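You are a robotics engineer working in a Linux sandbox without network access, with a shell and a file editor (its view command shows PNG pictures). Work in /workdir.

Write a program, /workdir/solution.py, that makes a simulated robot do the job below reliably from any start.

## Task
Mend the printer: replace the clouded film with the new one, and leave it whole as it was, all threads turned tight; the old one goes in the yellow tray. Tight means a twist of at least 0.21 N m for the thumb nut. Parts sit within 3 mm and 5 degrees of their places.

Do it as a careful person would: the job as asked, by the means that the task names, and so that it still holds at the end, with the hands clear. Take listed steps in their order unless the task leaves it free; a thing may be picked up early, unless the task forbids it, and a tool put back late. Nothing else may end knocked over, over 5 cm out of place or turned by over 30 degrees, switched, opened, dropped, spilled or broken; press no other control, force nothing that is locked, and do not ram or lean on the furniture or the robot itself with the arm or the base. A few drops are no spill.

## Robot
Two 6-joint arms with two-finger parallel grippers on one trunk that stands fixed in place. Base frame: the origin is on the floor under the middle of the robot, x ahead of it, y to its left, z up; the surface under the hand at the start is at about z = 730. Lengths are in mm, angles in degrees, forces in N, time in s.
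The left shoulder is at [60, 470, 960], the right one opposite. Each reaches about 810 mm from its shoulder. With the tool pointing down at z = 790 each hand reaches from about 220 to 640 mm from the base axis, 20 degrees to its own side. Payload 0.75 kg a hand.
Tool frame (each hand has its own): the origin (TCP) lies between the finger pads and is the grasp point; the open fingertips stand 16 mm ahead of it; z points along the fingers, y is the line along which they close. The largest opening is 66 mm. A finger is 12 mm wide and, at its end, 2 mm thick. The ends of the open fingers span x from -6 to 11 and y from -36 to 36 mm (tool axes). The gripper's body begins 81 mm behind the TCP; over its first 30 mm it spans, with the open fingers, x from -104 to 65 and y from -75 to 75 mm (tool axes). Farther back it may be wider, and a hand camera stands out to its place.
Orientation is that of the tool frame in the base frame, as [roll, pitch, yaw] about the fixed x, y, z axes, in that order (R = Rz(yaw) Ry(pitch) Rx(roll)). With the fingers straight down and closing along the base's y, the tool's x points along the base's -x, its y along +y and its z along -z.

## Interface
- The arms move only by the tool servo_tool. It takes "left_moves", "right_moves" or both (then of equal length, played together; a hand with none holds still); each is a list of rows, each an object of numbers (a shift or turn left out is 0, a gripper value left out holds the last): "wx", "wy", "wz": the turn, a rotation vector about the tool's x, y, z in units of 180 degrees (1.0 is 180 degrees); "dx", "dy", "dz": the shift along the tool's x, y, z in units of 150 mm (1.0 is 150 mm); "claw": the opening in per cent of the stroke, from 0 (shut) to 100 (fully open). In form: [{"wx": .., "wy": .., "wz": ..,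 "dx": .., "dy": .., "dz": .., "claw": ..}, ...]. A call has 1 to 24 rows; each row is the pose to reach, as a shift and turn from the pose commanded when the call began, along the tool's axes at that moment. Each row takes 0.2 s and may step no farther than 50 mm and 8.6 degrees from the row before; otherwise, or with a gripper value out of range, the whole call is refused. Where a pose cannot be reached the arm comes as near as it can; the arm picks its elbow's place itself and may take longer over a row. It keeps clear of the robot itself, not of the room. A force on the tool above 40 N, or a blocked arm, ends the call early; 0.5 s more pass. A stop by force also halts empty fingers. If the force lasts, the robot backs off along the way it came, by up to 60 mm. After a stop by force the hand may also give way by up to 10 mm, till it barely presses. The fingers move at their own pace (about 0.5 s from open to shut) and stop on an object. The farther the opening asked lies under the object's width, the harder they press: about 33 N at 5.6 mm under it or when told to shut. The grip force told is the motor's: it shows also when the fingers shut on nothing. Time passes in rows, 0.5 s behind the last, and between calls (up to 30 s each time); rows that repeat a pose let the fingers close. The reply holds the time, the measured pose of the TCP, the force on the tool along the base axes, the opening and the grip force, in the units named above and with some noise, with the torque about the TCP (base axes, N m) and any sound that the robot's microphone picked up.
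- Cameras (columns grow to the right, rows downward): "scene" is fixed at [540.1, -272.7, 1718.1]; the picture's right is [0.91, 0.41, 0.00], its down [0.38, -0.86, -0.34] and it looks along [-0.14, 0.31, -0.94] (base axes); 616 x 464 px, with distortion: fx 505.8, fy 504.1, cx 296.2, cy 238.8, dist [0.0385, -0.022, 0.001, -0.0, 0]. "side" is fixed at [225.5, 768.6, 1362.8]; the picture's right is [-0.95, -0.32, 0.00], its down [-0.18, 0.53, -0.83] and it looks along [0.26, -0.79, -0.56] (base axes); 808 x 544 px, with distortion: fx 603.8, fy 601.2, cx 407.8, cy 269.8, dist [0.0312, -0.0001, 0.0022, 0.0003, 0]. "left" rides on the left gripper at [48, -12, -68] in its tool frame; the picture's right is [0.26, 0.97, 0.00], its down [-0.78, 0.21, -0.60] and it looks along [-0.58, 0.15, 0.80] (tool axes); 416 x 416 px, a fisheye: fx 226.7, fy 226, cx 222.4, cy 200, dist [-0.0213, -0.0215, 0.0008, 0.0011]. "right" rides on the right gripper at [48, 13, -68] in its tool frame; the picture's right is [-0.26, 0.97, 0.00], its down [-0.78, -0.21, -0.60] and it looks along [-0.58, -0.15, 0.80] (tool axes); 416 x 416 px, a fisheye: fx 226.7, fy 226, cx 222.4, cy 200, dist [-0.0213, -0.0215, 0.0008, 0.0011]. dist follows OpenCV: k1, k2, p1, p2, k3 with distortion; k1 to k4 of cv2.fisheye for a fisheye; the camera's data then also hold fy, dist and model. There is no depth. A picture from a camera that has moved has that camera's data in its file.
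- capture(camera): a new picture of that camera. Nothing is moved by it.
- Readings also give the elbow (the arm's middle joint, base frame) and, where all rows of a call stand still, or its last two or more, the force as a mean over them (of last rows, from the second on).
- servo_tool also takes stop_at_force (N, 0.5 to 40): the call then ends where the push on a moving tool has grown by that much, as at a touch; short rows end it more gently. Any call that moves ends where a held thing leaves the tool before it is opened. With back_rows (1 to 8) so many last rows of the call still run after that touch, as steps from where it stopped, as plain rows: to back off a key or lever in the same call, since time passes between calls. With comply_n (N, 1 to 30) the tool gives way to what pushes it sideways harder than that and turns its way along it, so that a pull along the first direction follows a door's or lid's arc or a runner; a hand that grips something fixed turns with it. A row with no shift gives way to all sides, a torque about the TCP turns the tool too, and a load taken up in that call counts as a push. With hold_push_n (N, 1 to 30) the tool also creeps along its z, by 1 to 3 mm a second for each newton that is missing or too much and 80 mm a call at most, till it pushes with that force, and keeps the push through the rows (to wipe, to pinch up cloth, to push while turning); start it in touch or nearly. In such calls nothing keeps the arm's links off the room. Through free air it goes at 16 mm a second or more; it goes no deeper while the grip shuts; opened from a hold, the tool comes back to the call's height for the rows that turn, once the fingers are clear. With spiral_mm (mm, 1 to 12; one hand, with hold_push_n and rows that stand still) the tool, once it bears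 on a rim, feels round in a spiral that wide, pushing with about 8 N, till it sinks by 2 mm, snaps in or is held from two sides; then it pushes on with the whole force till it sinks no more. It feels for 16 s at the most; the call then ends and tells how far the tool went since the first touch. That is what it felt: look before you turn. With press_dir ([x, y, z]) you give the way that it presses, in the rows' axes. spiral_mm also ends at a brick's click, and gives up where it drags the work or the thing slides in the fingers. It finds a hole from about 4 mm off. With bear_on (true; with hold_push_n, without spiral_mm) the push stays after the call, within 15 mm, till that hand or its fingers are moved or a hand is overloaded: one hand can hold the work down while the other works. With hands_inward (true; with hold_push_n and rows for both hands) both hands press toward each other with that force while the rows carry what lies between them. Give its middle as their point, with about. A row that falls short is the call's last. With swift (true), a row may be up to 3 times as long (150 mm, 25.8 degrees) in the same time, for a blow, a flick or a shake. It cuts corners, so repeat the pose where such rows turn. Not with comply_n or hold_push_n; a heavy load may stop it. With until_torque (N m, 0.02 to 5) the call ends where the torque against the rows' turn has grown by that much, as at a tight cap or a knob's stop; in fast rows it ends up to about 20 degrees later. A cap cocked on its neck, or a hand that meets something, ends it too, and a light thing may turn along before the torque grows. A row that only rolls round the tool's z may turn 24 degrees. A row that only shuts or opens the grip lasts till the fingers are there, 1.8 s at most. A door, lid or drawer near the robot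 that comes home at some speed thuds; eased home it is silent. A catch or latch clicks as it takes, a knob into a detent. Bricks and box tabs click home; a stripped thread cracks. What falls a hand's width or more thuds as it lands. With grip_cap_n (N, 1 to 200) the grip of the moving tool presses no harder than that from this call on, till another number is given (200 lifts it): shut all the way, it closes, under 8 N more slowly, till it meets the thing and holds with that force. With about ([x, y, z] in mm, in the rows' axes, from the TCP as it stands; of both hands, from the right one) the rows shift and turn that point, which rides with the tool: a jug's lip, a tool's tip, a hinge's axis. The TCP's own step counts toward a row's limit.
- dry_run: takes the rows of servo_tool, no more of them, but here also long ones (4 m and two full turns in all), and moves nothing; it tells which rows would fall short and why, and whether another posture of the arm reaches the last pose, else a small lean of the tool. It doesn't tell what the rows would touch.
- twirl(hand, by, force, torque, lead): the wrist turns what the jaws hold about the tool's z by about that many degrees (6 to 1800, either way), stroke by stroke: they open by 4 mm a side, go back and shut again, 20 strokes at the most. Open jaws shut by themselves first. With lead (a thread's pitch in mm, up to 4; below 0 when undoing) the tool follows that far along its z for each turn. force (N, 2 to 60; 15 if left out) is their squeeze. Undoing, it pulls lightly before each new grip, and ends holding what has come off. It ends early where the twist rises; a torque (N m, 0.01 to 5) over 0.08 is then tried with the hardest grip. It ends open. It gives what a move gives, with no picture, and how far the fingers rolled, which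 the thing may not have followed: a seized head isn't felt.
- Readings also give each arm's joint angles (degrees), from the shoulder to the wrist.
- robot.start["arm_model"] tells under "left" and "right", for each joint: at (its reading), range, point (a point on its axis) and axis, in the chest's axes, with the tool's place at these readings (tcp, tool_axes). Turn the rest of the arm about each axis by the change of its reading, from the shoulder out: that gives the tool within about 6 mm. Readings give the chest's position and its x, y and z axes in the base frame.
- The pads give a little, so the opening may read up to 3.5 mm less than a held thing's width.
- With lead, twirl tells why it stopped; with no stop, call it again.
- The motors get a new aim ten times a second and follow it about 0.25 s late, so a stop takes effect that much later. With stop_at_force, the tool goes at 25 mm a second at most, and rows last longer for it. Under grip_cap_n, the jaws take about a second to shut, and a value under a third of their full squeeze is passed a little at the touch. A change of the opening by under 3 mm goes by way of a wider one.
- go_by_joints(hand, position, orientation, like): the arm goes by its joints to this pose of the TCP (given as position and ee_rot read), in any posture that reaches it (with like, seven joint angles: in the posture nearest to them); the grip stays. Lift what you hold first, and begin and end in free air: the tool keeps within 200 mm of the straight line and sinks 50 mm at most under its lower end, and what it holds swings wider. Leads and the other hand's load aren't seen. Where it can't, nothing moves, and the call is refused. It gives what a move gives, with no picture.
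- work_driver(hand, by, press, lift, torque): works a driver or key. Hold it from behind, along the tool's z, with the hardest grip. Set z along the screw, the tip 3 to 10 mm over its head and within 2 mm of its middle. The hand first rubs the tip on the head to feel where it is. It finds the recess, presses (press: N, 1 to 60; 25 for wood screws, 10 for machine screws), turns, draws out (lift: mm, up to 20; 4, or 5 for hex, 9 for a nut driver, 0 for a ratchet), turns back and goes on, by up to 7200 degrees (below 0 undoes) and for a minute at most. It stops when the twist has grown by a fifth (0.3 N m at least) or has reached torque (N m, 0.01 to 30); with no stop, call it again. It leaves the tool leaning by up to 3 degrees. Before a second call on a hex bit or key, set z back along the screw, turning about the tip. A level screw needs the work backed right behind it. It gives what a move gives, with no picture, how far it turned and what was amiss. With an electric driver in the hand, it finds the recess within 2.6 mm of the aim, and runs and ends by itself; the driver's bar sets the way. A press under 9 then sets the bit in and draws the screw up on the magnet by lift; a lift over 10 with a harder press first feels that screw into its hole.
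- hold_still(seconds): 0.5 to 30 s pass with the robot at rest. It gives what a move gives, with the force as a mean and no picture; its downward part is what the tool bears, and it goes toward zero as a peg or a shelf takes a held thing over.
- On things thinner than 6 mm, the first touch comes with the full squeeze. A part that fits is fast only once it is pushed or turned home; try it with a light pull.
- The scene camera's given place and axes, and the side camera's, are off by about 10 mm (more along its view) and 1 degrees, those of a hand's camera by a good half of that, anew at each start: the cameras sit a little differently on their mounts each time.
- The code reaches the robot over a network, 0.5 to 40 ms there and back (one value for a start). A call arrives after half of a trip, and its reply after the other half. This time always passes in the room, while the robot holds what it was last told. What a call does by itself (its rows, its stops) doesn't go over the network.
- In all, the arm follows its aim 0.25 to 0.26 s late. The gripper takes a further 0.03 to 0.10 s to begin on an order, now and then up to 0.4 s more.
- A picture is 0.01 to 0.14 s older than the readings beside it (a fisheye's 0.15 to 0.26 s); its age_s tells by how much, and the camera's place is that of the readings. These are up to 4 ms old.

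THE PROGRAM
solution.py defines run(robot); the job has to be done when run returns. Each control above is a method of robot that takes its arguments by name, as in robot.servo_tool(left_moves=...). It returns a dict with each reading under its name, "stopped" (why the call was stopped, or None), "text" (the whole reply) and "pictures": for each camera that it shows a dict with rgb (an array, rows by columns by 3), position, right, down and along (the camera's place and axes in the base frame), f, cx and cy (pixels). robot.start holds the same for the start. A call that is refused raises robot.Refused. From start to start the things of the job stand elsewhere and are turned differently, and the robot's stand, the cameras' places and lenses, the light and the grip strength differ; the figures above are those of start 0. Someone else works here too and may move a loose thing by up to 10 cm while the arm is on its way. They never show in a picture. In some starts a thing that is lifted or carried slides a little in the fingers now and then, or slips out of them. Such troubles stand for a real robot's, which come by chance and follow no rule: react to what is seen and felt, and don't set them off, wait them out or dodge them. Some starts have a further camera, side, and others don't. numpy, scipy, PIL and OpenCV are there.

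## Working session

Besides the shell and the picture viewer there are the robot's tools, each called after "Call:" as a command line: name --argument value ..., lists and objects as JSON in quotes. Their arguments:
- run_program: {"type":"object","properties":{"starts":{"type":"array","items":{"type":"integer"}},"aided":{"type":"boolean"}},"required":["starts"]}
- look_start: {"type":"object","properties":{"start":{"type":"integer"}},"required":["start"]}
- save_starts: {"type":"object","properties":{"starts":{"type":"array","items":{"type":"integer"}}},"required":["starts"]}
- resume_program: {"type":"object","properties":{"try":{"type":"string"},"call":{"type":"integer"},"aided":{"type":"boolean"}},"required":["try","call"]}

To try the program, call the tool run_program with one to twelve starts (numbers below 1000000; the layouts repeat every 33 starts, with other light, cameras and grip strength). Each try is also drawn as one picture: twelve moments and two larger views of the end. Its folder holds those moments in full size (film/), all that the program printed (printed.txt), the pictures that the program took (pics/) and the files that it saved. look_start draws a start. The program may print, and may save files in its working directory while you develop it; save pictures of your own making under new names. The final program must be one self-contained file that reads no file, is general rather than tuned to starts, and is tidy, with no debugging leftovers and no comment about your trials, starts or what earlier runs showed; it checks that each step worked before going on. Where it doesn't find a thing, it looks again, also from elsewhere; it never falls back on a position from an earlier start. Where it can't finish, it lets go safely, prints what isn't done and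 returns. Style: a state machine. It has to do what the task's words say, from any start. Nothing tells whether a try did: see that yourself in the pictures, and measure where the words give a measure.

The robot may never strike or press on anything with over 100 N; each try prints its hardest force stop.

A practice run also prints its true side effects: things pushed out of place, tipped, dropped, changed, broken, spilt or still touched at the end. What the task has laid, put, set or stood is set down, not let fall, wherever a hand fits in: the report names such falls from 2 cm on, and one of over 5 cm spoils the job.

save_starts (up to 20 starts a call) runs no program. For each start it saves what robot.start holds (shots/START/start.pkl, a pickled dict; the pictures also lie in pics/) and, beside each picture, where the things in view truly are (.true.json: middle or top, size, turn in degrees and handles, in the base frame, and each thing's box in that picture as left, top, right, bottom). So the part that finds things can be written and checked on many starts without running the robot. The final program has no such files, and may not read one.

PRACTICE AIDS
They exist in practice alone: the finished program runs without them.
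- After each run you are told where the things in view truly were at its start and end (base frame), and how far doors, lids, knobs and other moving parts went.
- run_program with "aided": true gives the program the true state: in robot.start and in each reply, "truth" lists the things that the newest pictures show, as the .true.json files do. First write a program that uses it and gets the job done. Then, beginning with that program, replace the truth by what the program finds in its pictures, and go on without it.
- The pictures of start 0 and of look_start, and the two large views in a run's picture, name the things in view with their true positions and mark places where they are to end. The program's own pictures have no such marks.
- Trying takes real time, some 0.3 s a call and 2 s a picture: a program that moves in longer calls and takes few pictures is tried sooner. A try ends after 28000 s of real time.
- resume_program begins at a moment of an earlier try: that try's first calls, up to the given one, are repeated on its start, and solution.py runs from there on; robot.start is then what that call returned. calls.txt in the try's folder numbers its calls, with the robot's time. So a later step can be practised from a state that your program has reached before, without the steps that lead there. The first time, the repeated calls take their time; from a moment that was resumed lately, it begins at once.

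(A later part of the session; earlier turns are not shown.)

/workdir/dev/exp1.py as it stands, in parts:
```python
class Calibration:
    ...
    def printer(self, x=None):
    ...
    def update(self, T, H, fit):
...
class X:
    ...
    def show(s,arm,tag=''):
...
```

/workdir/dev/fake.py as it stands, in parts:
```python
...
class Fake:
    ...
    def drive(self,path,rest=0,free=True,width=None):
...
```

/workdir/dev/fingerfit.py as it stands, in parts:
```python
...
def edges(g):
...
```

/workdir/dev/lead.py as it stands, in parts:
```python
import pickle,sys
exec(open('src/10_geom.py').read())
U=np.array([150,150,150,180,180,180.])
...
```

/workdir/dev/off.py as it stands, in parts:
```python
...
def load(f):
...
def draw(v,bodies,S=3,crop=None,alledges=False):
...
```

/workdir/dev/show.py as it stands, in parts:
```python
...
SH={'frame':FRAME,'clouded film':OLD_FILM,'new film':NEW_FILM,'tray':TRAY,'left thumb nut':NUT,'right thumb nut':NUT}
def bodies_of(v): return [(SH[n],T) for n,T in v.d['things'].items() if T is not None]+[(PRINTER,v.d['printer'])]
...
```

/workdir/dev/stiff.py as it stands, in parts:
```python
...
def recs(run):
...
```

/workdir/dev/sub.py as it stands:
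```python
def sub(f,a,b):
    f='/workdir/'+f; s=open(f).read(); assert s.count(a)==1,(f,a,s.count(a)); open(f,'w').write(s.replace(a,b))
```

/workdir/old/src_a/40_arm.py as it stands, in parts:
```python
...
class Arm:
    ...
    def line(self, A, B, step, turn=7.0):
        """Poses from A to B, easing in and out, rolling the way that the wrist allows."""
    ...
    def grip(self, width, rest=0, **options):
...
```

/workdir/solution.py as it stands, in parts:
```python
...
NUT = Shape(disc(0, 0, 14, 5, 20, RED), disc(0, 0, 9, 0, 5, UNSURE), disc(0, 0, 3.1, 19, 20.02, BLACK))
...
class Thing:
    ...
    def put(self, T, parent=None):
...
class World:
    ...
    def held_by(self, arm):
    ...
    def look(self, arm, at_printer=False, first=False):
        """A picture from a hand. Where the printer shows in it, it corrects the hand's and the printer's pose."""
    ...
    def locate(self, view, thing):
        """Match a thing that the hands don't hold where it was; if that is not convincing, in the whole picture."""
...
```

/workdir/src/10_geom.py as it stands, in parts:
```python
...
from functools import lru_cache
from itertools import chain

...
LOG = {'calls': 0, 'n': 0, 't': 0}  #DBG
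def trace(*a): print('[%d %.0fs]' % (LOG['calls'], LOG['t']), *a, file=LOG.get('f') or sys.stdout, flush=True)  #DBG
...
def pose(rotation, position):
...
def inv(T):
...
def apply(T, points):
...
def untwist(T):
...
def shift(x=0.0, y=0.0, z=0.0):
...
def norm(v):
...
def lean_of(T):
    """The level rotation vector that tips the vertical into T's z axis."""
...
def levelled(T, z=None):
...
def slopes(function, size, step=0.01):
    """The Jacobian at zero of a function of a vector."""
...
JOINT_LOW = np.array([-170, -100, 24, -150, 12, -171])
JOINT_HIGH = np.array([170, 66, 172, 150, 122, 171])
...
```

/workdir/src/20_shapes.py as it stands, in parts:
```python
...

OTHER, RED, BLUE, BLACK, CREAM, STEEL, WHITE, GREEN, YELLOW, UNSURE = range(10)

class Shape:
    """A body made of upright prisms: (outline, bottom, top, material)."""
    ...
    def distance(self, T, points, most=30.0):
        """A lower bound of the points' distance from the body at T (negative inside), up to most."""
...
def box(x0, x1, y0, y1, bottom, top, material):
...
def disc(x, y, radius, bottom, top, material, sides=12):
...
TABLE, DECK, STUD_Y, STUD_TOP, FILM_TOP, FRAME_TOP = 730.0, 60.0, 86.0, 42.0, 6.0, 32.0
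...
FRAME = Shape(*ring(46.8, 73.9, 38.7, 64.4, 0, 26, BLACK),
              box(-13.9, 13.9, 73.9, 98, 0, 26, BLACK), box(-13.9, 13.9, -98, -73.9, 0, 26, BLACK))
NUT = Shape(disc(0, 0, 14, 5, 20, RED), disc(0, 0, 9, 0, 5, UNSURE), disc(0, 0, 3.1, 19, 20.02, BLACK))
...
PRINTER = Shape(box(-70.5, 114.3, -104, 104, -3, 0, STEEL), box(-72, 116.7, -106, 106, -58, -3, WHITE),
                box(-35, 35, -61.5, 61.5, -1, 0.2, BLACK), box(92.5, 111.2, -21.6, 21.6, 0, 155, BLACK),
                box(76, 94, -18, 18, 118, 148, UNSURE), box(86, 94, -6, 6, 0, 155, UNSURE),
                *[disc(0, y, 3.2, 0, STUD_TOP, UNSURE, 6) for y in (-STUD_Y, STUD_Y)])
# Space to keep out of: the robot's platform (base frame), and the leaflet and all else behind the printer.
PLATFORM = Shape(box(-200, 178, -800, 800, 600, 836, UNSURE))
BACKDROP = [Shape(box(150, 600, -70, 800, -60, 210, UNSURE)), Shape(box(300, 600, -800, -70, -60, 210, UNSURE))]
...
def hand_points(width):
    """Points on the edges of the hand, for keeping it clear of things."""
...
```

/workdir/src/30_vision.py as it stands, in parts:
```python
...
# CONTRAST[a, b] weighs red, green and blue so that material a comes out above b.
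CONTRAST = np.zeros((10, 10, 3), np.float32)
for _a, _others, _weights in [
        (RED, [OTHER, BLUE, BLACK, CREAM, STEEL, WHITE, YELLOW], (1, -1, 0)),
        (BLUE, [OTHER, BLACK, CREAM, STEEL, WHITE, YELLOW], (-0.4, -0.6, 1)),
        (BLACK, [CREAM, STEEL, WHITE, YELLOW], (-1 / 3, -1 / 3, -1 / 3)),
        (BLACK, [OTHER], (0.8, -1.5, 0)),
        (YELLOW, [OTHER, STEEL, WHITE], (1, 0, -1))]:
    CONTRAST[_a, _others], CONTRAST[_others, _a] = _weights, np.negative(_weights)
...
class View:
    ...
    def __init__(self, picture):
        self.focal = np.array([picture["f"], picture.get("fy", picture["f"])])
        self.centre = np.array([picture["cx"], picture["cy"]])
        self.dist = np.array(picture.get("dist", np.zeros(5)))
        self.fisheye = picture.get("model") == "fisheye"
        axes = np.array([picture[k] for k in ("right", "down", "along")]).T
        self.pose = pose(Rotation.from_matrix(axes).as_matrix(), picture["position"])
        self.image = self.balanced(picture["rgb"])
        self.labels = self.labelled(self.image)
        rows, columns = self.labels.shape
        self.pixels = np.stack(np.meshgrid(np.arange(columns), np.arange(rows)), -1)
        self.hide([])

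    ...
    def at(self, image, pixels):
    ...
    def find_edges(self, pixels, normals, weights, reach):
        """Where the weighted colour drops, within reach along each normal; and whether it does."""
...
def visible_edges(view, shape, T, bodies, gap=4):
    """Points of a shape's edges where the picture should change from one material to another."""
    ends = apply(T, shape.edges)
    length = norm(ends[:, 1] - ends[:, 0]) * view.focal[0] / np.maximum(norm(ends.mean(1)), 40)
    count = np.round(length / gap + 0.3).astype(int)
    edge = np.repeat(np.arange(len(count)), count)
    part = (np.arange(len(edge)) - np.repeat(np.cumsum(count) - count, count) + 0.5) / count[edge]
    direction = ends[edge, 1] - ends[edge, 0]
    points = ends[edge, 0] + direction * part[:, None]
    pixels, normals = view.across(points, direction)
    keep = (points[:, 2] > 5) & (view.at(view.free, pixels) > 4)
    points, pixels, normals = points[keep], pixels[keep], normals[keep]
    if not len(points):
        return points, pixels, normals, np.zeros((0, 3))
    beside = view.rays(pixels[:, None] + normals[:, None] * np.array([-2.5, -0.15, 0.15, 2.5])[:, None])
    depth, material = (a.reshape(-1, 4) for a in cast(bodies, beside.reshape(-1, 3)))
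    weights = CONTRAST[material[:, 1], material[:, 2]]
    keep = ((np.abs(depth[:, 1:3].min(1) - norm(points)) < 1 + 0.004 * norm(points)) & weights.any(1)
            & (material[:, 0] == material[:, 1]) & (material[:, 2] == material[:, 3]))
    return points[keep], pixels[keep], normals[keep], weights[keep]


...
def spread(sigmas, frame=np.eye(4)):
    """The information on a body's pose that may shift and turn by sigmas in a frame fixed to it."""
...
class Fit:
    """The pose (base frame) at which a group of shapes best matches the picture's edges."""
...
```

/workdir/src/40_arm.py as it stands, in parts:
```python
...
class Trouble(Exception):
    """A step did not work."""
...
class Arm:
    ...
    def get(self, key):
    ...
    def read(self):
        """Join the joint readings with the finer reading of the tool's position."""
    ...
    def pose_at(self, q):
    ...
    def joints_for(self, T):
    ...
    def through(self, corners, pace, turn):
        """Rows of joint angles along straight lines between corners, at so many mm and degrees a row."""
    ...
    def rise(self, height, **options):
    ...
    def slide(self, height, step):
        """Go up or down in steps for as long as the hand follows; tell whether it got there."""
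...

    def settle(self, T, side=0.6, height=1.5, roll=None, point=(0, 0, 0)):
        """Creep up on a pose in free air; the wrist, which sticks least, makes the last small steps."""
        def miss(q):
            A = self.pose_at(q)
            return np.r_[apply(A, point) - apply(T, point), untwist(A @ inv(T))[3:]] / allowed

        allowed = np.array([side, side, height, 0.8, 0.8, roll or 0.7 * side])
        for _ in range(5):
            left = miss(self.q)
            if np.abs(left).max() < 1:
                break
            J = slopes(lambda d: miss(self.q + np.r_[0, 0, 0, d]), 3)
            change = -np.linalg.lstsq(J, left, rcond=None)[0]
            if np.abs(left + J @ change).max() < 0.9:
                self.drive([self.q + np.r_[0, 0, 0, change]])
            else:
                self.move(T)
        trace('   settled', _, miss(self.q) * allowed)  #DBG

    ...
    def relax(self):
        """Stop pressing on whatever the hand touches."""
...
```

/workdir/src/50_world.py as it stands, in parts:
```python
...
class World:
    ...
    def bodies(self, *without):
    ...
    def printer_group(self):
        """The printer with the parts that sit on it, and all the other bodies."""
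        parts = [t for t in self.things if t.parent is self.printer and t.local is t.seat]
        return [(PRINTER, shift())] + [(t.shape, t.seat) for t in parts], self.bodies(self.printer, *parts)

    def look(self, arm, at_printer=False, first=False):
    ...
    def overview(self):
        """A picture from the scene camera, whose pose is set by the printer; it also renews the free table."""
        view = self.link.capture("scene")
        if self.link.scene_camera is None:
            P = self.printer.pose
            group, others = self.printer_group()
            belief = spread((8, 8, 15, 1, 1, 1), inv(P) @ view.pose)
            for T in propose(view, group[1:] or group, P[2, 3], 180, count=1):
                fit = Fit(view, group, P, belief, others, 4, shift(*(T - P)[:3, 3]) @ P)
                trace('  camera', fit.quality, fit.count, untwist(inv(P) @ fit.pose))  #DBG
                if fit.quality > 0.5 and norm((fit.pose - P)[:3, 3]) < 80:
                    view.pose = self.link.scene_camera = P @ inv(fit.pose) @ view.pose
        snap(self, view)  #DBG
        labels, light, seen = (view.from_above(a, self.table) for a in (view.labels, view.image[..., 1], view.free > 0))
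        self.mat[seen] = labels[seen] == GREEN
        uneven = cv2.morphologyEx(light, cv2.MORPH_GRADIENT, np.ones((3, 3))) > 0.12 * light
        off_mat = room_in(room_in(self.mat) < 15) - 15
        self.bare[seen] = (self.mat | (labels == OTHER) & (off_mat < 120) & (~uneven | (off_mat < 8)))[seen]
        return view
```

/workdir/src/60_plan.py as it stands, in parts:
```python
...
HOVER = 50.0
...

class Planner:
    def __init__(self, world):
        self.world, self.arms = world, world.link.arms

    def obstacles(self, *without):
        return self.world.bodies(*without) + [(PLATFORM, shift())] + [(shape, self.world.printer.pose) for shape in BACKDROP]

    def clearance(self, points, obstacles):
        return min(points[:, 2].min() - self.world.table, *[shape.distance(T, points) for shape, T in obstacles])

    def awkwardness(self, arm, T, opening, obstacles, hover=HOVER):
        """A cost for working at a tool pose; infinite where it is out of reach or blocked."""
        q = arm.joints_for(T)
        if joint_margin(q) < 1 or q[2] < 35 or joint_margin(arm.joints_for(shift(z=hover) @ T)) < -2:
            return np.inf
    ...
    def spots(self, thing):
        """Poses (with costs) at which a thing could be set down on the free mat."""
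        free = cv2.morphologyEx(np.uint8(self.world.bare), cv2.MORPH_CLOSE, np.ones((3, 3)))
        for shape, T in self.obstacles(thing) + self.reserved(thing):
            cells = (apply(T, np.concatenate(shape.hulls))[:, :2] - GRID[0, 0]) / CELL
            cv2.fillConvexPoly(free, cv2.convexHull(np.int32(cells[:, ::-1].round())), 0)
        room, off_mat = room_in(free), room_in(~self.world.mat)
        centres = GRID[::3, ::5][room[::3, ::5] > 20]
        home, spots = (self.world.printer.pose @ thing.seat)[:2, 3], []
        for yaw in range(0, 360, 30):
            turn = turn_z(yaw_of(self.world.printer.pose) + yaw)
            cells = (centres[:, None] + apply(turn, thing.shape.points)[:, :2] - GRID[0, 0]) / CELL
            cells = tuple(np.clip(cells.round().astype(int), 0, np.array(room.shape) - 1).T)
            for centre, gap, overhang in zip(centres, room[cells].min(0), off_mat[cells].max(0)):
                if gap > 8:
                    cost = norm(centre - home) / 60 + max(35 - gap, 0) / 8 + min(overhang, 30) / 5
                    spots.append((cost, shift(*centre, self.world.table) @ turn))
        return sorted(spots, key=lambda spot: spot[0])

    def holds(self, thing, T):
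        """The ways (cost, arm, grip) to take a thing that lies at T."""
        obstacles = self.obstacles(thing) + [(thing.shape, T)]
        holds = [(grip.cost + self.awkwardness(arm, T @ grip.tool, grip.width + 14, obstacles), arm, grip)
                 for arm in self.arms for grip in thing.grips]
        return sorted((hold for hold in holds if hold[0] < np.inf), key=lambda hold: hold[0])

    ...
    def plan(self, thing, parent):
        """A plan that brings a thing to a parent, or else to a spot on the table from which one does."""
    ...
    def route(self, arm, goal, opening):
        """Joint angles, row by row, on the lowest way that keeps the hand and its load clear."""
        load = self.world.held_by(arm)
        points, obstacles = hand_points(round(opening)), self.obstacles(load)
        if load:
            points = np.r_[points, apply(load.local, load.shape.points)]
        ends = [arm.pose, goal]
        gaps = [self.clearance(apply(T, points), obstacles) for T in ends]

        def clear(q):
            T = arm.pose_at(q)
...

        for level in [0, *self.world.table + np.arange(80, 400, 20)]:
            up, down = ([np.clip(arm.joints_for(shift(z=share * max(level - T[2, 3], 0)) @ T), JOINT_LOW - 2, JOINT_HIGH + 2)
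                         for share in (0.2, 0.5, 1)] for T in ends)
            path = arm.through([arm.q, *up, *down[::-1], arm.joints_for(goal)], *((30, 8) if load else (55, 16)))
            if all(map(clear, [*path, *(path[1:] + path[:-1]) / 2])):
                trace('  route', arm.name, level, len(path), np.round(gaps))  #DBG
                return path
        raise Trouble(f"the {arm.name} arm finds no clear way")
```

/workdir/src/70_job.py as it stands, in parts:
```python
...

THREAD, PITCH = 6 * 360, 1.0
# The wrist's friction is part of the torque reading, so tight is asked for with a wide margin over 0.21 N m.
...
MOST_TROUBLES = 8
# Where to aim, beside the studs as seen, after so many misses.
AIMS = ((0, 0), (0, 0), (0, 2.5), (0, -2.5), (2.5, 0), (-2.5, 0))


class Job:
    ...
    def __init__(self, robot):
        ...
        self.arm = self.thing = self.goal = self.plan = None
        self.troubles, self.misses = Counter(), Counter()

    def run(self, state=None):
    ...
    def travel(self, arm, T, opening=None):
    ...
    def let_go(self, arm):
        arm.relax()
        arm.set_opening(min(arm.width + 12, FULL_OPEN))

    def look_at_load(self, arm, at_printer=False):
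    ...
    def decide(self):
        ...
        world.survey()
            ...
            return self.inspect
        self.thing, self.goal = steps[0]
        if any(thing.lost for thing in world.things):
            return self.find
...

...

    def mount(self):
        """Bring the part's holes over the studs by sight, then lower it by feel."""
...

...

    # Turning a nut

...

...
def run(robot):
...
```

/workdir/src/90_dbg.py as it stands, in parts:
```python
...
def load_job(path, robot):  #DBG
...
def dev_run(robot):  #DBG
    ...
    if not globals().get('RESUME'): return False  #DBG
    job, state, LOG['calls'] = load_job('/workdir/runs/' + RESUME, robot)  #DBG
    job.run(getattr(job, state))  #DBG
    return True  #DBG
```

```bash
cd /workdir && export OMP_NUM_THREADS=1 OPENBLAS_NUM_THREADS=1 && cat > dev/edges.py <<'EOF'
# edges.py run:n:thing x0 y0 x1 y1 S
exec(open('/workdir/dev/show.py').read().split("if __name__")[0])
r,n,name=sys.argv[1].split(':');v=load(f'/workdir/runs/{r}/snap{int(n):04d}.pkl');x0,y0,x1,y1,S=map(int,sys.argv[2:])
sh,T=(PRINTER,v.d['printer']) if name=='printer' else next((SH[k],T) for k,T in v.d['things'].items() if k.startswith(name))
o=[b for b in bodies_of(v) if b[1] is not T]
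f=Fit(v,[(sh,shift())],T,spread((8,8,2,1,1,10)),o,14);print(round(f.quality,2),f.count,untwist(inv(T)@f.pose))
B=[(s,inv(v.pose)@P) for s,P in [(sh,f.pose)]+o]
im=draw(v,[],S);pts,px,nn,w=visible_edges(v,*B[0],B);fo,ok=v.find_edges(px,nn,w,4)
for p,q,k in zip(px,fo,ok):
    cv2.circle(im,tuple(((p+.5)*S).astype(int).tolist()),1,(0,255,255) if k else (255,0,0),-1)
    if k: cv2.line(im,tuple(((p+.5)*S).astype(int).tolist()),tuple(((q+.5)*S).astype(int).tolist()),(0,0,255),1)
cv2.imwrite('/workdir/tmp/m.png',im[y0*S:y1*S,x0*S:x1*S])
EOF
python3 dev/edges.py 018_start0:155:frame 190 0 400 300 3
```

```text
0.41 86 [-0.96  1.76  0.4  -0.36 -0.26  0.77]
```

View /workdir/tmp/m.png

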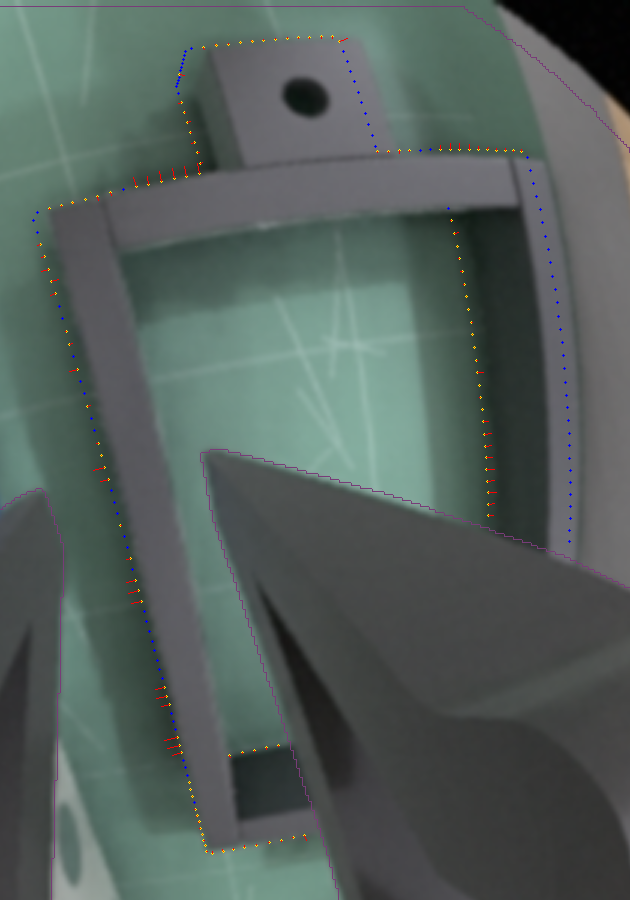

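```bash
cd /workdir && export OMP_NUM_THREADS=1 OPENBLAS_NUM_THREADS=1 && cat > tmp/e.py <<'EOF'
exec(open('/workdir/dev/sub.py').read())
sub('src/20_shapes.py',"OTHER, RED, BLUE, BLACK, CREAM, STEEL, WHITE, GREEN, YELLOW, UNSURE = range(10)","OTHER, RED, BLUE, BLACK, CREAM, STEEL, WHITE, GREEN, YELLOW, HOLE, UNSURE = range(11)")
sub('src/20_shapes.py',"box(-13.9, 13.9, -98, -73.9, 0, 26, BLACK))","box(-13.9, 13.9, -98, -73.9, 0, 26, BLACK),\n              *[disc(0, y, 4, 25, 26.02, HOLE) for y in (-STUD_Y, STUD_Y)])")
sub('src/20_shapes.py',"""                box(-35, 35, -61.5, 61.5, -1, 0.2, BLACK), box(92.5, 111.2, -21.6, 21.6, 0, 155, BLACK),
                box(76, 94, -18, 18, 118, 148, UNSURE), box(86, 94, -6, 6, 0, 155, UNSURE),
                *[disc(0, y, 3.2, 0, STUD_TOP, UNSURE, 6) for y in (-STUD_Y, STUD_Y)])
""","""                box(92.5, 111.2, -21.6, 21.6, 0, 155, BLACK),
                box(76, 94, -18, 18, 118, 148, UNSURE), box(86, 94, -6, 6, 0, 155, UNSURE),
                *[disc(0, y, 3.2, 0, STUD_TOP, UNSURE, 6) for y in (-STUD_Y, STUD_Y)])
SCREEN = Shape(box(-35, 35, -61.5, 61.5, -1, 0.2, BLACK))
""")
sub('src/30_vision.py',"""CONTRAST = np.zeros((10, 10, 3), np.float32)
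for _a, _others, _weights in [
        (RED, [OTHER, BLUE, BLACK, CREAM, STEEL, WHITE, YELLOW], (1, -1, 0)),
        (BLUE, [OTHER, BLACK, CREAM, STEEL, WHITE, YELLOW], (-0.4, -0.6, 1)),
        (BLACK, [CREAM, STEEL, WHITE, YELLOW], (-1 / 3, -1 / 3, -1 / 3)),
        (BLACK, [OTHER], (0.8, -1.5, 0)),
        (YELLOW, [OTHER, STEEL, WHITE], (1, 0, -1))]:""","""CONTRAST = np.zeros((UNSURE + 1, UNSURE + 1, 3), np.float32)
for _a, _others, _weights in [
        (RED, [OTHER, GREEN, BLUE, BLACK, CREAM, STEEL, WHITE, YELLOW], (1, -1, 0)),
        (BLUE, [OTHER, GREEN, BLACK, CREAM, STEEL, WHITE, YELLOW], (-0.4, -0.6, 1)),
        (BLACK, [CREAM, STEEL, WHITE, YELLOW], (-1 / 3, -1 / 3, -1 / 3)),
        (BLACK, [OTHER], (0.8, -1.5, 0)),
        (BLACK, [GREEN], (1.15, -1, 0)),
        (HOLE, [BLACK], (-1 / 3, -1 / 3, -1 / 3)),
        (YELLOW, [OTHER, GREEN, STEEL, WHITE], (1, 0, -1))]:""")
sub('src/30_vision.py',"""        rows, columns = self.labels.shape
""","""        self.over_mat = cv2.blur(np.float32(self.labels == GREEN), (21, 21)) > 0.1
        rows, columns = self.labels.shape
""")
sub('src/30_vision.py',"[-2.5, -0.15, 0.15, 2.5]","[-2.5, -0.02, 0.02, 2.5]")
sub('src/30_vision.py',"""    weights = CONTRAST[material[:, 1], material[:, 2]]
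""","""    material[(material == OTHER) & view.at(view.over_mat, pixels)[:, None]] = GREEN
    weights = CONTRAST[material[:, 1], material[:, 2]]
""")
sub('src/50_world.py',"""        return [(PRINTER, shift())] + [(t.shape, t.seat) for t in parts], self.bodies(self.printer, *parts)
""","""        group = [(t.shape, t.seat) for t in parts] or [(SCREEN, shift())]
        return [(PRINTER, shift())] + group, self.bodies(self.printer, *parts)
""")
sub('src/50_world.py',"group[1:] or group","group[1:]")
EOF
python3 tmp/e.py; grep -h "search \(left\|right\) frame" runs/018*/log.txt | cut -c1-120; grep "search \(left\|right\) frame" runs/018*/log.txt | sed 's/runs.\(.*\).log.txt:.\([0-9]*\) .*/\1:\2:frame/' | xargs python3 dev/refit.py;  python3 dev/edges.py 018_start0:155:frame 190 0 400 300 3
```

```text
[155 258s]   search right frame NOT FOUND
[164 271s]   search right frame q 0.69 151 [ 279.38 -163.57  728.19] -1 err [-2.5 -4.6 -1.8] -1 tilt 0
[243 367s]   search right frame q 0.70 181 [338.18 -90.27 727.69] 0 err [ 5.2 -2.3 -2.3] -0 tilt 0
[314 463s]   search right frame q 0.71 177 [338.34 -89.36 727.4 ] 0 err [ 5.3 -1.4 -2.6] -0 tilt 0
[316 466s]   search right frame q 0.75 209 [338.27 -89.12 728.27] 0 err [ 5.3 -1.1 -1.7] -0 tilt 0
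[342 492s]   search right frame q 0.97 139 [487.45 -78.36 793.56] 0 err [ 5.5 -4.4 -2.4] 0 tilt 0
[206 342s]   search left frame q 0.68 122 [276.24  44.01 730.39] 180 err [8.2 1.9 0.4] 1 tilt 0
[276 431s]   search left frame q 0.67 122 [275.28  43.62 729.9 ] 179 err [ 7.2  1.5 -0.1] 0 tilt 0
[278 434s]   search left frame q 0.68 138 [275.75  44.02 729.89] 179 err [ 7.8  1.8 -0.1] 0 tilt 0
[309 468s]   search left frame q 0.97 108 [440.77  77.81 795.38] 0 err [ 8.6  2.8 -0.6] 0 tilt 0
018_start0:155:frame 0.69 205 [ 0.93  1.16  1.67  0.37 -1.6  -0.32]
018_start0:164:frame 0.83 202 [-8.4   0.76 -1.73  0.22  0.25  0.7 ]
018_start10:243:frame 0.82 249 [ 0.86 -0.12 -0.21  0.23 -0.04 -0.  ]
018_start10:314:frame 0.84 254 [ 0.41  0.96 -0.37  0.01  0.2   0.01]
018_start10:316:frame 0.72 227 [ 0.23  0.31  0.52 -0.08  0.52 -0.09]
018_start10:342:frame 0.96 164 [ 0.91  0.59 -0.83  0.08  0.33 -0.2 ]
018_start7:206:frame 0.69 192 [ 1.33  0.13  0.34 -0.82 -0.6  -0.06]
018_start7:276:frame 0.71 199 [ 0.98  0.24 -0.31  0.27  0.11  0.18]
018_start7:278:frame 0.68 216 [-0.68 -0.42  0.37  0.35  0.27  0.34]
018_start7:309:frame 0.88 156 [ 0.6   0.14 -1.15 -0.    0.1   0.31]
0.69 205 [ 0.93  1.16  1.67  0.37 -1.6  -0.32]
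```

View /workdir/tmp/m.png

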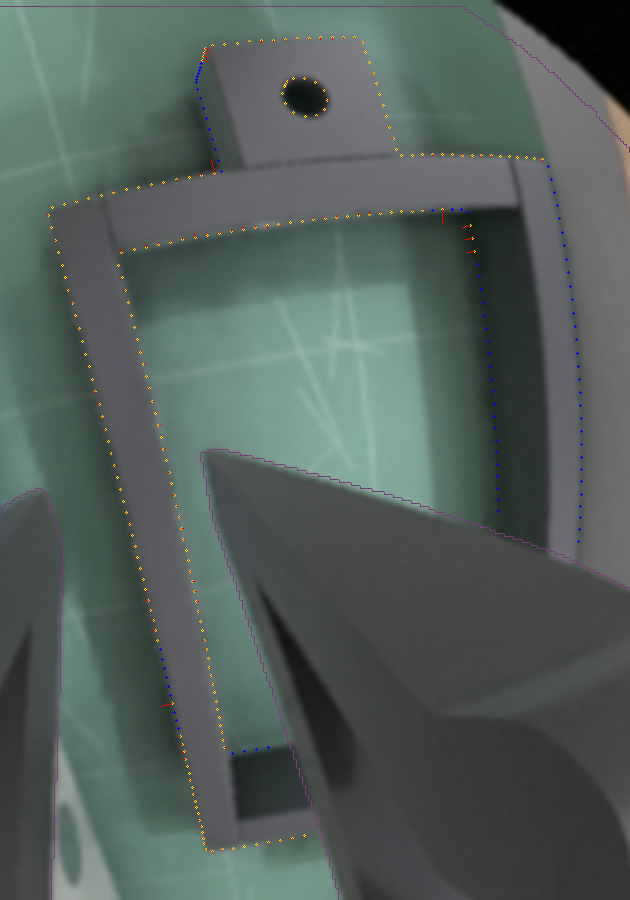

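```bash
cd /workdir && export OMP_NUM_THREADS=1 OPENBLAS_NUM_THREADS=1 && for w in "1.15, -1, 0" "1.3, -1.3, 0" "1.2, -1.35, 0"; do sed -i "s/(BLACK, \[GREEN\], (.*))/(BLACK, [GREEN], ($w))/" src/30_vision.py; grep "search \(left\|right\) frame" runs/018*/log.txt | sed 's/runs.\(.*\).log.txt:.\([0-9]*\) .*/\1:\2:frame/' | xargs python3 dev/refit.py | awk '{printf "%s ",$2} END {print ""}'; done; grep "plan frame" runs/018_start31/log.txt; cat > tmp/t.py <<'EOF'
exec(open('/workdir/dev/off.py').read())
exec(open('/workdir/dev/stiff.py').read().split('if __name')[0])
class R: pass
def job_at(run,n):
    r=R();r.start=dict(pickle.load(open(f'/workdir/shots/{int(run.split("start")[1])%33}/start.pkl','rb')))
    for k,c,a,rep,cmd in recs(run):
        if k<=n and 'time' in rep: r.start.update(rep)
    return load_job(f'/workdir/runs/{run}/job{n:04d}.pkl',r)[0]
EOF
cp tmp/t.py dev/at.py; grep STATE runs/018_start31/log.txt | tail -7; cat >> tmp/t.py <<'EOF'
import re
n=int(re.findall(r'\[(\d+) \S+ STATE set_down frame',open('runs/018_start31/log.txt').read())[0])
j=job_at('018_start31',n);p=j.planner;arm=j.plan.arm;load=j.thing
goal=shift(z=35)@j.plan.target@inv(load.local);print(arm.q,arm.joints_for(goal))
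points=np.r_[hand_points(8),apply(load.local,load.shape.points)];ob=p.obstacles(load)
for level in range(900,1130,40):
    up, down = ([np.clip(arm.joints_for(shift(z=share * max(level - T[2, 3], 0)) @ T), JOINT_LOW - 2, JOINT_HIGH + 2) for share in (0.2, 0.5, 1)] for T in [arm.pose,goal])
    path = arm.through([arm.q, *up, *down[::-1], arm.joints_for(goal)],30,8)
    w=min((s.distance(T,apply(arm.pose_at(q),points)),k,i) for i,q in enumerate(path) for k,(s,T) in enumerate(ob));print(level,w,len(path),len(ob),arm.pose_at(path[w[2]])[:3,3])
EOF
python3 tmp/t.py
```

```text
0.69 0.83 0.82 0.84 0.72 0.96 0.69 0.71 0.68 0.88 
0.74 0.93 0.95 0.95 0.96 0.96 0.77 0.78 0.8 0.97 
0.71 0.86 0.9 0.91 0.94 0.96 0.71 0.7 0.79 0.91 
[131 214s]   plan frame right yaw 90 lean 0 NoneType [ 582.  -195.   728.3] 0
[150 237s]   plan frame right yaw 90 lean 0 NoneType [ 582.   -195.    728.43] 0
[154 241s]   plan frame right yaw 90 lean 0 NoneType [ 582.   -195.    728.47] 0
[131 214s] STATE pick frame cpu 15
[146 235s] STATE set_down frame cpu 17
[146 235s] STATE recover frame cpu 17
[150 237s] STATE set_down frame cpu 18
[150 237s] STATE recover frame cpu 18
[154 241s] STATE set_down frame cpu 19
[154 241s] STATE recover frame cpu 19
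[ 60.19  45.07  57.5   -1.9   76.67 -29.6 ] [ 28.04  49.23  64.78  -2.36  64.45 -61.61]
900 (np.float64(-28.535312411268535), 7, 7) 18 9 [ 467.33 -113.03  900.01]
940 (np.float64(-28.24681755361138), 7, 8) 20 9 [ 467.04 -112.67  940.03]
980 (np.float64(-19.81702520267642), 7, 11) 23 9 [ 493.9  -146.81  980.04]
1020 (np.float64(-21.55612534897), 7, 10) 25 9 [ 462.27 -112.61 1009.21]
1060 (np.float64(-5.703375620296811), 7, 10) 24 9 [ 450.12 -135.19 1004.08]
1100 (np.float64(10.77586100780917), 7, 11) 27 9 [ 429.95 -133.52 1033.86]
```

```bash
cd /workdir && export OMP_NUM_THREADS=1 OPENBLAS_NUM_THREADS=1 && sed -i "s/(BLACK, \[GREEN\], (.*))/(BLACK, [GREEN], (1.3, -1.3, 0))/" src/30_vision.py && python3 - <<'EOF'
import json,glob,numpy as np
for name in ('vat film leaflet','sealed resin bottle'):
  out=set()
  for i in range(33):
    T={}
    for f in glob.glob(f'shots/{i}/pics/*.true.json'):
        for t in json.load(open(f))['things']:
            if 'centre' in t: T[t['name']]=t
    c=np.array(T['small printer']['centre'][:2])-(22,0)
    if name in T: t=T[name];out.add((*np.round(np.array(t['centre'][:2])-c).tolist(),t['yaw'],*t['size']))
  print(name,sorted(out))
EOF
```

```text
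vat film leaflet [(246.0, 145.0, -92.0, 420.0, 193.0, 265.0), (248.0, 288.0, -88.0, 420.0, 193.0, 265.0), (249.0, 241.0, -93.0, 420.0, 193.0, 265.0), (253.0, 159.0, -93.0, 420.0, 193.0, 265.0), (257.0, 186.0, -90.0, 420.0, 193.0, 265.0), (263.0, 165.0, -93.0, 420.0, 193.0, 265.0), (263.0, 292.0, -96.0, 420.0, 193.0, 265.0), (265.0, 273.0, -83.0, 420.0, 193.0, 265.0), (275.0, 238.0, -100.0, 420.0, 193.0, 265.0), (277.0, 181.0, -101.0, 420.0, 193.0, 265.0), (279.0, 228.0, -79.0, 420.0, 193.0, 265.0), (283.0, 174.0, -106.0, 420.0, 193.0, 265.0), (289.0, 180.0, -79.0, 420.0, 193.0, 265.0), (289.0, 193.0, -80.0, 420.0, 193.0, 265.0), (297.0, 297.0, -91.0, 420.0, 193.0, 265.0), (298.0, 162.0, -98.0, 420.0, 193.0, 265.0), (302.0, 157.0, -94.0, 420.0, 193.0, 265.0), (311.0, 166.0, -95.0, 420.0, 193.0, 265.0)]
sealed resin bottle [(357.0, -225.0, -98.0, 72.0, 72.0, 185.0)]
```

```bash
cd /workdir && export OMP_NUM_THREADS=1 OPENBLAS_NUM_THREADS=1 && cat > tmp/e.py <<'EOF'
exec(open('/workdir/dev/sub.py').read())
sub('src/10_geom.py',"from itertools import chain","from itertools import chain, product")
sub('src/60_plan.py','''        for level in [0, *self.world.table + np.arange(80, 400, 20)]:
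            up, down = ([np.clip(arm.joints_for(shift(z=share * max(level - T[2, 3], 0)) @ T), JOINT_LOW - 2, JOINT_HIGH + 2)
                         for share in (0.2, 0.5, 1)] for T in ends)
            path = arm.through([arm.q, *up, *down[::-1], arm.joints_for(goal)], *((30, 8) if load else (55, 16)))
            if all(map(clear, [*path, *(path[1:] + path[:-1]) / 2])):
                trace('  route', arm.name, level, len(path), np.round(gaps))  #DBG
''','''        x, y = (goal - arm.pose)[:2, 3]
        for detour, level in product(([], [shift(x=x)], [shift(y=y)]), self.world.table + np.arange(60, 400, 20)):
            up, down = ([shift(z=share * max(level - T[2, 3], 0)) @ T for share in (0.2, 0.5, 1)] for T in ends)
            corners = [arm.joints_for(T) for T in up + [aside @ up[-1] for aside in detour] + down[::-1]]
            corners = [arm.q, *np.clip(corners, JOINT_LOW - 2, JOINT_HIGH + 2), arm.joints_for(goal)]
            path = arm.through(corners, *((30, 8) if load else (55, 16)))
            if all(map(clear, [*path, *(path[1:] + path[:-1]) / 2])):
                trace('  route', arm.name, round(level), len(detour), len(path), np.round(gaps))  #DBG
''')
sub('src/60_plan.py','''class Planner:
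    def __init__(self, world):
        self.world, self.arms = world, world.link.arms
''','''class Planner:
    """Plans by least cost; a grip or a spot that has failed before costs more."""

    def __init__(self, world):
        self.world, self.arms = world, world.link.arms
        self.failed = []
''')
sub('src/60_plan.py','''                    spots.append((cost, shift(*centre, self.world.table) @ turn))
''','''                    cost += sum(2 for plan in self.failed if norm(plan.target[:2, 3] - centre) < 30)
                    spots.append((cost, shift(*centre, self.world.table) @ turn))
''')
sub('src/60_plan.py','''        holds = [(grip.cost + self.awkwardness(arm, T @ grip.tool, grip.width + 14, obstacles), arm, grip)
''','''        holds = [(grip.cost + sum(2 for plan in self.failed if plan.grip is grip)
                  + self.awkwardness(arm, T @ grip.tool, grip.width + 14, obstacles), arm, grip)
''')
sub('src/70_job.py','''        arm.relax()
        load = world.held_by(arm)
        if load and arm.width > 3 and''','''        self.planner.failed += [self.plan] if self.plan else []
        arm.relax()
        load = world.held_by(arm)
        if load and arm.width > 3 and''')
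sub('src/70_job.py','''        self.thing, self.goal = steps[0]
''','''        (self.thing, self.goal), self.plan = steps[0], None
''')
sub('src/40_arm.py','''    def settle(self, T,''','''    def stir(self, T, radius, roll=0.0):
        """Press toward a pose while the wrist takes the tool round it in a spiral, rocking it about the vertical."""
        q = self.joints_for(T)
        J = slopes(lambda d: untwist(shift(*-T[:3, 3]) @ self.pose_at(q + np.r_[0, 0, 0, d]) @ pose(T[:3, :3].T, 0)), 3)
        phase = np.arange(0, 2 * np.pi * radius / 0.8, np.pi / 4)
        size = np.interp(phase, (0, phase[-4], phase[-1]), (0.5 / radius, 1, 0))
        offsets = np.array([radius * np.cos(phase), radius * np.sin(phase), roll * np.sin(0.6 * phase)]) * size
        self.drive([q + np.r_[0, 0, 0, d] for d in np.linalg.solve(J[[0, 1, 5]], offsets).T], free=False)

    def settle(self, T,''')
s=open('/workdir/src/70_job.py').read()
a=s.index("    def mount(self):");b=s.index("    # Turning a nut")
s=s[:a]+'''    def over_studs(self, height):
        """The tool's pose that holds the part level, with its holes at a height over the studs' tips."""
        return self.world.printer.pose @ levelled(self.plan.target, STUD_TOP + height) @ inv(self.thing.local)

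    def hole_offsets(self):
        """Look where each of the held part's holes is, from the tip of its stud."""
        self.look_at_load(self.arm)
        holes = [(0, 0, 0)] if self.thing.shape is NUT else [(0, -STUD_Y, 0), (0, STUD_Y, 0)]
        offsets = apply(inv(self.world.printer.pose) @ self.thing.pose, holes) - apply(levelled(self.plan.target, STUD_TOP), holes)
        trace('  offsets', offsets.ravel(), 'lean', lean_of(self.thing.pose)[:2])  #DBG
        return offsets

    def mount(self):
        """Bring the part's holes close over the studs by sight."""
        arm, thing = self.plan.arm, self.thing
        self.travel(arm, self.over_studs(18))
        self.look_at_load(arm, True)
        for height in (7, 4, 4):
            arm.settle(self.over_studs(height), side=0.5, height=2, point=thing.local[:3, 3])
            offsets = self.hole_offsets()
            if norm(offsets[:, :2]).max() < 0.8 and offsets[:, 2].max() < 7:
                break
        return self.lower_on_studs

    def lower_on_studs(self):
        """Lower the part by feel. Where it catches, level it and stir under light pressure."""
        world, arm, thing = self.world, self.arm, self.thing
        bottom = -PILOT if thing.shape is NUT else thing.seat[2, 3] - STUD_TOP
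        for radius in (2, 3, 3, 4, 4, None):
            arm.slide(self.over_studs(bottom - 3)[2, 3] - arm.pose[2, 3], step=5)
            depth = self.hole_offsets()[:, 2].max()
            if depth < bottom + (1.5 if thing.shape is NUT else 3):
                break
            if radius is None:
                raise Trouble(f"the {thing.name} does not go down on the studs")
            arm.stir(self.over_studs(depth - 3), radius, 0 if thing.shape is NUT else radius / 4)
            self.hole_offsets()  #DBG
        if thing.shape is NUT:
            thing.put(thing.pose, world.printer)
            thing.undone, thing.fast = THREAD, False
            return self.screw_on
        self.let_go(arm)
        thing.put(world.printer.pose @ thing.seat)
        arm.rise(HOVER, rest=1)
        if not (world.locate(world.look(arm), thing) and thing.mounted):
            raise Trouble(f"the {thing.name} is not down in its place")
        return self.decide

'''+s[b:]
s=s.replace('''# Where to aim, beside the studs as seen, after so many misses.
AIMS = ((0, 0), (0, 0), (0, 2.5), (0, -2.5), (2.5, 0), (-2.5, 0))
''','').replace("self.troubles, self.misses = Counter(), Counter()","self.troubles = Counter()").replace("THREAD, PITCH = 6 * 360, 1.0","THREAD, PITCH, PILOT = 6 * 360, 1.0, 3.0")
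open('/workdir/src/70_job.py','w').write(s)
sub('src/90_dbg.py',"""    job, state, LOG['calls'] = load_job('/workdir/runs/' + RESUME, robot)  #DBG
""","""    job, state, LOG['calls'] = min((load_job('/workdir/runs/' + p, robot) for p in RESUME.split()), key=lambda j: sum(norm(a.q - np.delete(a.get('joint angles'), 2)) for a in j[0].link.arms))  #DBG
    job.planner.__dict__.setdefault('failed', []); job.troubles.clear()  #DBG
""")
EOF
python3 tmp/e.py; ./build.sh "018_start0/job0202.pkl 018_start7/job0282.pkl 018_start10/job0356.pkl"; echo "STOP_AFTER=1" >> solution.py; python3 dev/fake.py 31 7 | cut -c1-200
```

```text
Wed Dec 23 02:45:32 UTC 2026
The new film is in, both thumb nuts are tight, and the clouded film lies in the tray.
31 [383.  25.] sim 486 cpu 7 [('l', 0, 336), ('r', 0, 336)] [('l', -15, 0, -116, 125, 0), ('r', 75, 0, -125, -100, 120), ('r', 90, 0, 208, -220, 0), ('l', -90, 0), ('r', -90, 0), ('r', 90, 0)]
The new film is in, both thumb nuts are tight, and the clouded film lies in the tray.
7 [433.  75.] sim 633 cpu 8 [('l', 0, 336), ('r', 10, 156)] [('l', -15, 0, -103, 135, 120), ('r', 45, 10, 14, -165, 60), ('l', 90, 0, -175, -15, 180), ('l', -90, 0), ('r', -90, -20), ('l', 90, 0)]
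```

Call:
resume_program --try "runs/018_start7" --call 282 --aided true

```text
start 7: the program ran to its end; ended at 837 s after 258 calls; force stops 0; side effects: none; picture: runs/019_start7/film.png
truly, at the start (base frame, mm): new film middle [383.0, -190.0, 740.0], turned -9.0 degrees; vat frame middle [433.0, 75.0, 809.0], turned -90.0 degrees; thumb nut middle [433.0, 161.0, 832.0], turned -90.0 degrees; thumb nut middle [433.0, -11.0, 832.0], turned -90.0 degrees; clouded film middle [423.0, 75.0, 800.0], turned -90.0 degrees; yellow tray top [405.0, 325.0, 734.0], turned -90.0 degrees; small printer middle [455.0, 75.0, 837.0], turned -90.0 degrees; yellow tray middle [405.0, 325.0, 742.0], turned -90.0 degrees; vat film leaflet middle [735.0, 232.0, 863.0], turned -94.0 degrees
truly, at the end (base frame, mm): new film middle [423.0, 75.0, 800.0], turned -90.0 degrees; vat frame middle [433.0, 75.0, 809.0], turned -90.0 degrees; thumb nut middle [433.0, 160.0, 832.0], turned 56.0 degrees; thumb nut middle [432.0, -12.0, 832.0], turned -33.0 degrees; clouded film middle [410.0, 328.0, 744.0], turned 0.0 degrees; yellow tray top [405.0, 325.0, 734.0], turned -90.0 degrees; deckhouse middle [460.0, -498.0, 747.0], turned -95.0 degrees; ballast block middle [380.0, -525.0, 739.0], turned -82.0 degrees; magnet tin middle [455.0, 610.0, 738.0], turned -98.0 degrees; printed van middle [335.0, 615.0, 739.0], turned 10.0 degrees; towing winch middle [550.0, -535.0, 744.0], turned -80.0 degrees; towing bollard middle [545.0, -455.0, 743.0], turned -98.0 degrees; yellow tray middle [405.0, 325.0, 742.0], turned -90.0 degrees; brown parts box right side middle [383.0, 716.0, 731.0], turned to 0.0 degrees (shut 90.0, open 0.0); brown parts box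 right back ear middle [467.0, 716.0, 731.0], turned to 0.0 degrees (shut 90.0, open 0.0); brown parts box right front ear middle [296.0, 716.0, 731.0], turned to -0.0 degrees (shut 90.0, open 0.0)
truly, parts that move: brown parts box right side turns from 90 (shut) to 0 (open) degrees: 0 at the start, 0 to 0 on the way, 0 at the end; brown parts box right back ear turns from 90 (shut) to 0 (open) degrees: 0 at the start, 0 to 0 on the way, 0 at the end; brown parts box right front ear turns from 90 (shut) to 0 (open) degrees: -0 at the start, -0 to -0 on the way, -0 at the end; brown parts box right lid wing turns from 90 (shut) to 0 (open) degrees: 0 at the start, 0 to 0 on the way, 0 at the end
lower_on_studs: the right thumb nut does not go down on the studs
The new film is in, both thumb nuts are tight, and the clouded film lies in the tray.
```

```bash
cd /workdir; grep -v "search scene\|route\|settled\|look \|measure" runs/019_start7/log.txt | cut -c1-130 | awk '/STATE screw_on/{exit} {print}' | grep -v "slide [0-9]" | sed 's/\[[-0-9., ]*\]$//' 
```

```text
[282 0s] STATE mount frame cpu 1
[290 451s]   offsets [ 0.09  0.    5.43 -0.06  0.    5.07] lean 
[290 451s] STATE lower_on_studs frame cpu 2
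[291 453s]    slide -4.9 lag -0.5 [-0.84  0.71] 
[292 453s]    slide -9.8 lag -1.2 [-0.81  0.06] 
[293 454s]    slide -14.8 lag -0.7 [-0.34  0.28] 
[294 455s]    slide -19.7 lag -0.4 [-0.03  0.21] 
[295 456s]    slide -24.6 lag -0.6 [-0.13 -0.01] 
[296 456s]    slide -29.5 lag -0.2 [ 0.12 -0.12] 
[297 457s]    slide -34.4 lag -0.5 [-0.58  0.63] 
[298 458s]    slide -39.3 lag -0.8 [-0.67  0.3 ] 
[299 458s]    slide -44.3 lag 3.2 [0.05 0.08] 
[300 458s]   offsets [  0.8   -0.3  -36.12   0.24  -0.3  -35.91] lean 
[304 463s]   search left frame q 0.90 174 [441.18  76.8  795.23] 0 err [ 8.3  2.8 -0.8] 0 tilt 0
[304 463s] STATE decide frame cpu 3
[305 463s] STATE pick right thumb nut cpu 6
[305 463s]   strokes right (20, np.float64(-27.588384781999494), np.float64(128.41161521800052))
[305 463s]   plan right thumb nut right yaw 15 lean 20 Printer [  0. -86.  32.] 110
[308 472s]   search right right thumb nut q 0.95 69 [457.91 -89.67 730.39] 61 err [6.8 1.3 0.4] 2 tilt 0
[310 474s]   search right right thumb nut q 0.96 73 [457.67 -89.88 730.01] 60 err [6.6 1.1 0. ] 1 tilt 0
[312 477s]   grip 26.1 33.0
[314 479s] STATE mount right thumb nut cpu 7
[322 486s]   offsets [-1.41 -2.05  6.18] lean 
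[326 489s]   offsets [0.06 0.28 4.65] lean 
[326 489s] STATE lower_on_studs right thumb nut cpu 8
[327 490s]    slide -3.5 lag 1.4 [ 0.4 -0.1] 
[328 490s]    slide -7.1 lag 2.4 [0.43 0.09] 
[329 492s]    slide -10.6 lag 5.2 [0.78 1.07] 
[330 492s]   offsets [1.22 2.02 0.41] lean 
[332 497s]   offsets [-1.69  1.34  1.24] lean 
[333 498s]    slide -3.6 lag 2.7 [ 0.55 -0.24] 
[334 499s]    slide -7.2 lag 6.1 [0.66 0.51] 
[335 499s]   offsets [-1.24  2.09  0.26] lean 
[338 507s]   offsets [1.56 1.18 0.38] lean 
[339 508s]    slide -3.2 lag 3.3 [0.21 0.38] 
[340 509s]    slide -6.4 lag 6.5 [0.42 0.68] 
[341 509s]   offsets [2.21 2.04 0.49] lean 
[344 517s]   offsets [-0.04  1.21  3.65] lean 
[345 518s]    slide -4.8 lag 1.8 [-0.28 -0.5 ] 
[346 519s]    slide -9.6 lag 6.5 [0.55 0.5 ] 
[347 519s]   offsets [0.38 1.58 0.43] lean 
[350 529s]   offsets [-3.23  4.49  0.2 ] lean 
[351 530s]    slide -3.1 lag 3.2 [0.34 0.33] 
[352 531s]    slide -6.2 lag 6.2 [0.43 0.52] 
[353 531s]   offsets [-1.84  5.86  0.48] lean 
[356 541s]   offsets [ 1.5  -1.17  3.31] lean 
[357 542s]    slide -4.7 lag 2.5 [ 0.06 -0.24] 
[358 543s]    slide -9.3 lag 6.2 [ 0.47 -0.  ] 
[359 543s]   offsets [ 1.87 -0.41  0.6 ] lean 
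[359 543s] TROUBLE the right thumb nut does not go down on the studs
[359 543s] STATE recover right thumb nut cpu 12
[363 546s]   strokes right (20, np.float64(-27.077319097027747), np.float64(128.92268090297225))
[363 546s]   plan right thumb nut right yaw 15 lean 19 Printer [  0. -86.  32.] 111
[363 546s] STATE mount right thumb nut cpu 15
[368 551s]   offsets [0.3  0.92 8.07] lean 
[370 553s]   offsets [-0.21 -0.46  0.57] lean 
[370 553s] STATE lower_on_studs right thumb nut cpu 16
[371 554s]    slide -3.3 lag 0.8 [-0.07 -0.85] 
[372 554s]    slide -6.6 lag 4.1 [ 0.04 -0.74] 
[373 554s]   offsets [-0.34 -1.88 -2.69] lean 
```

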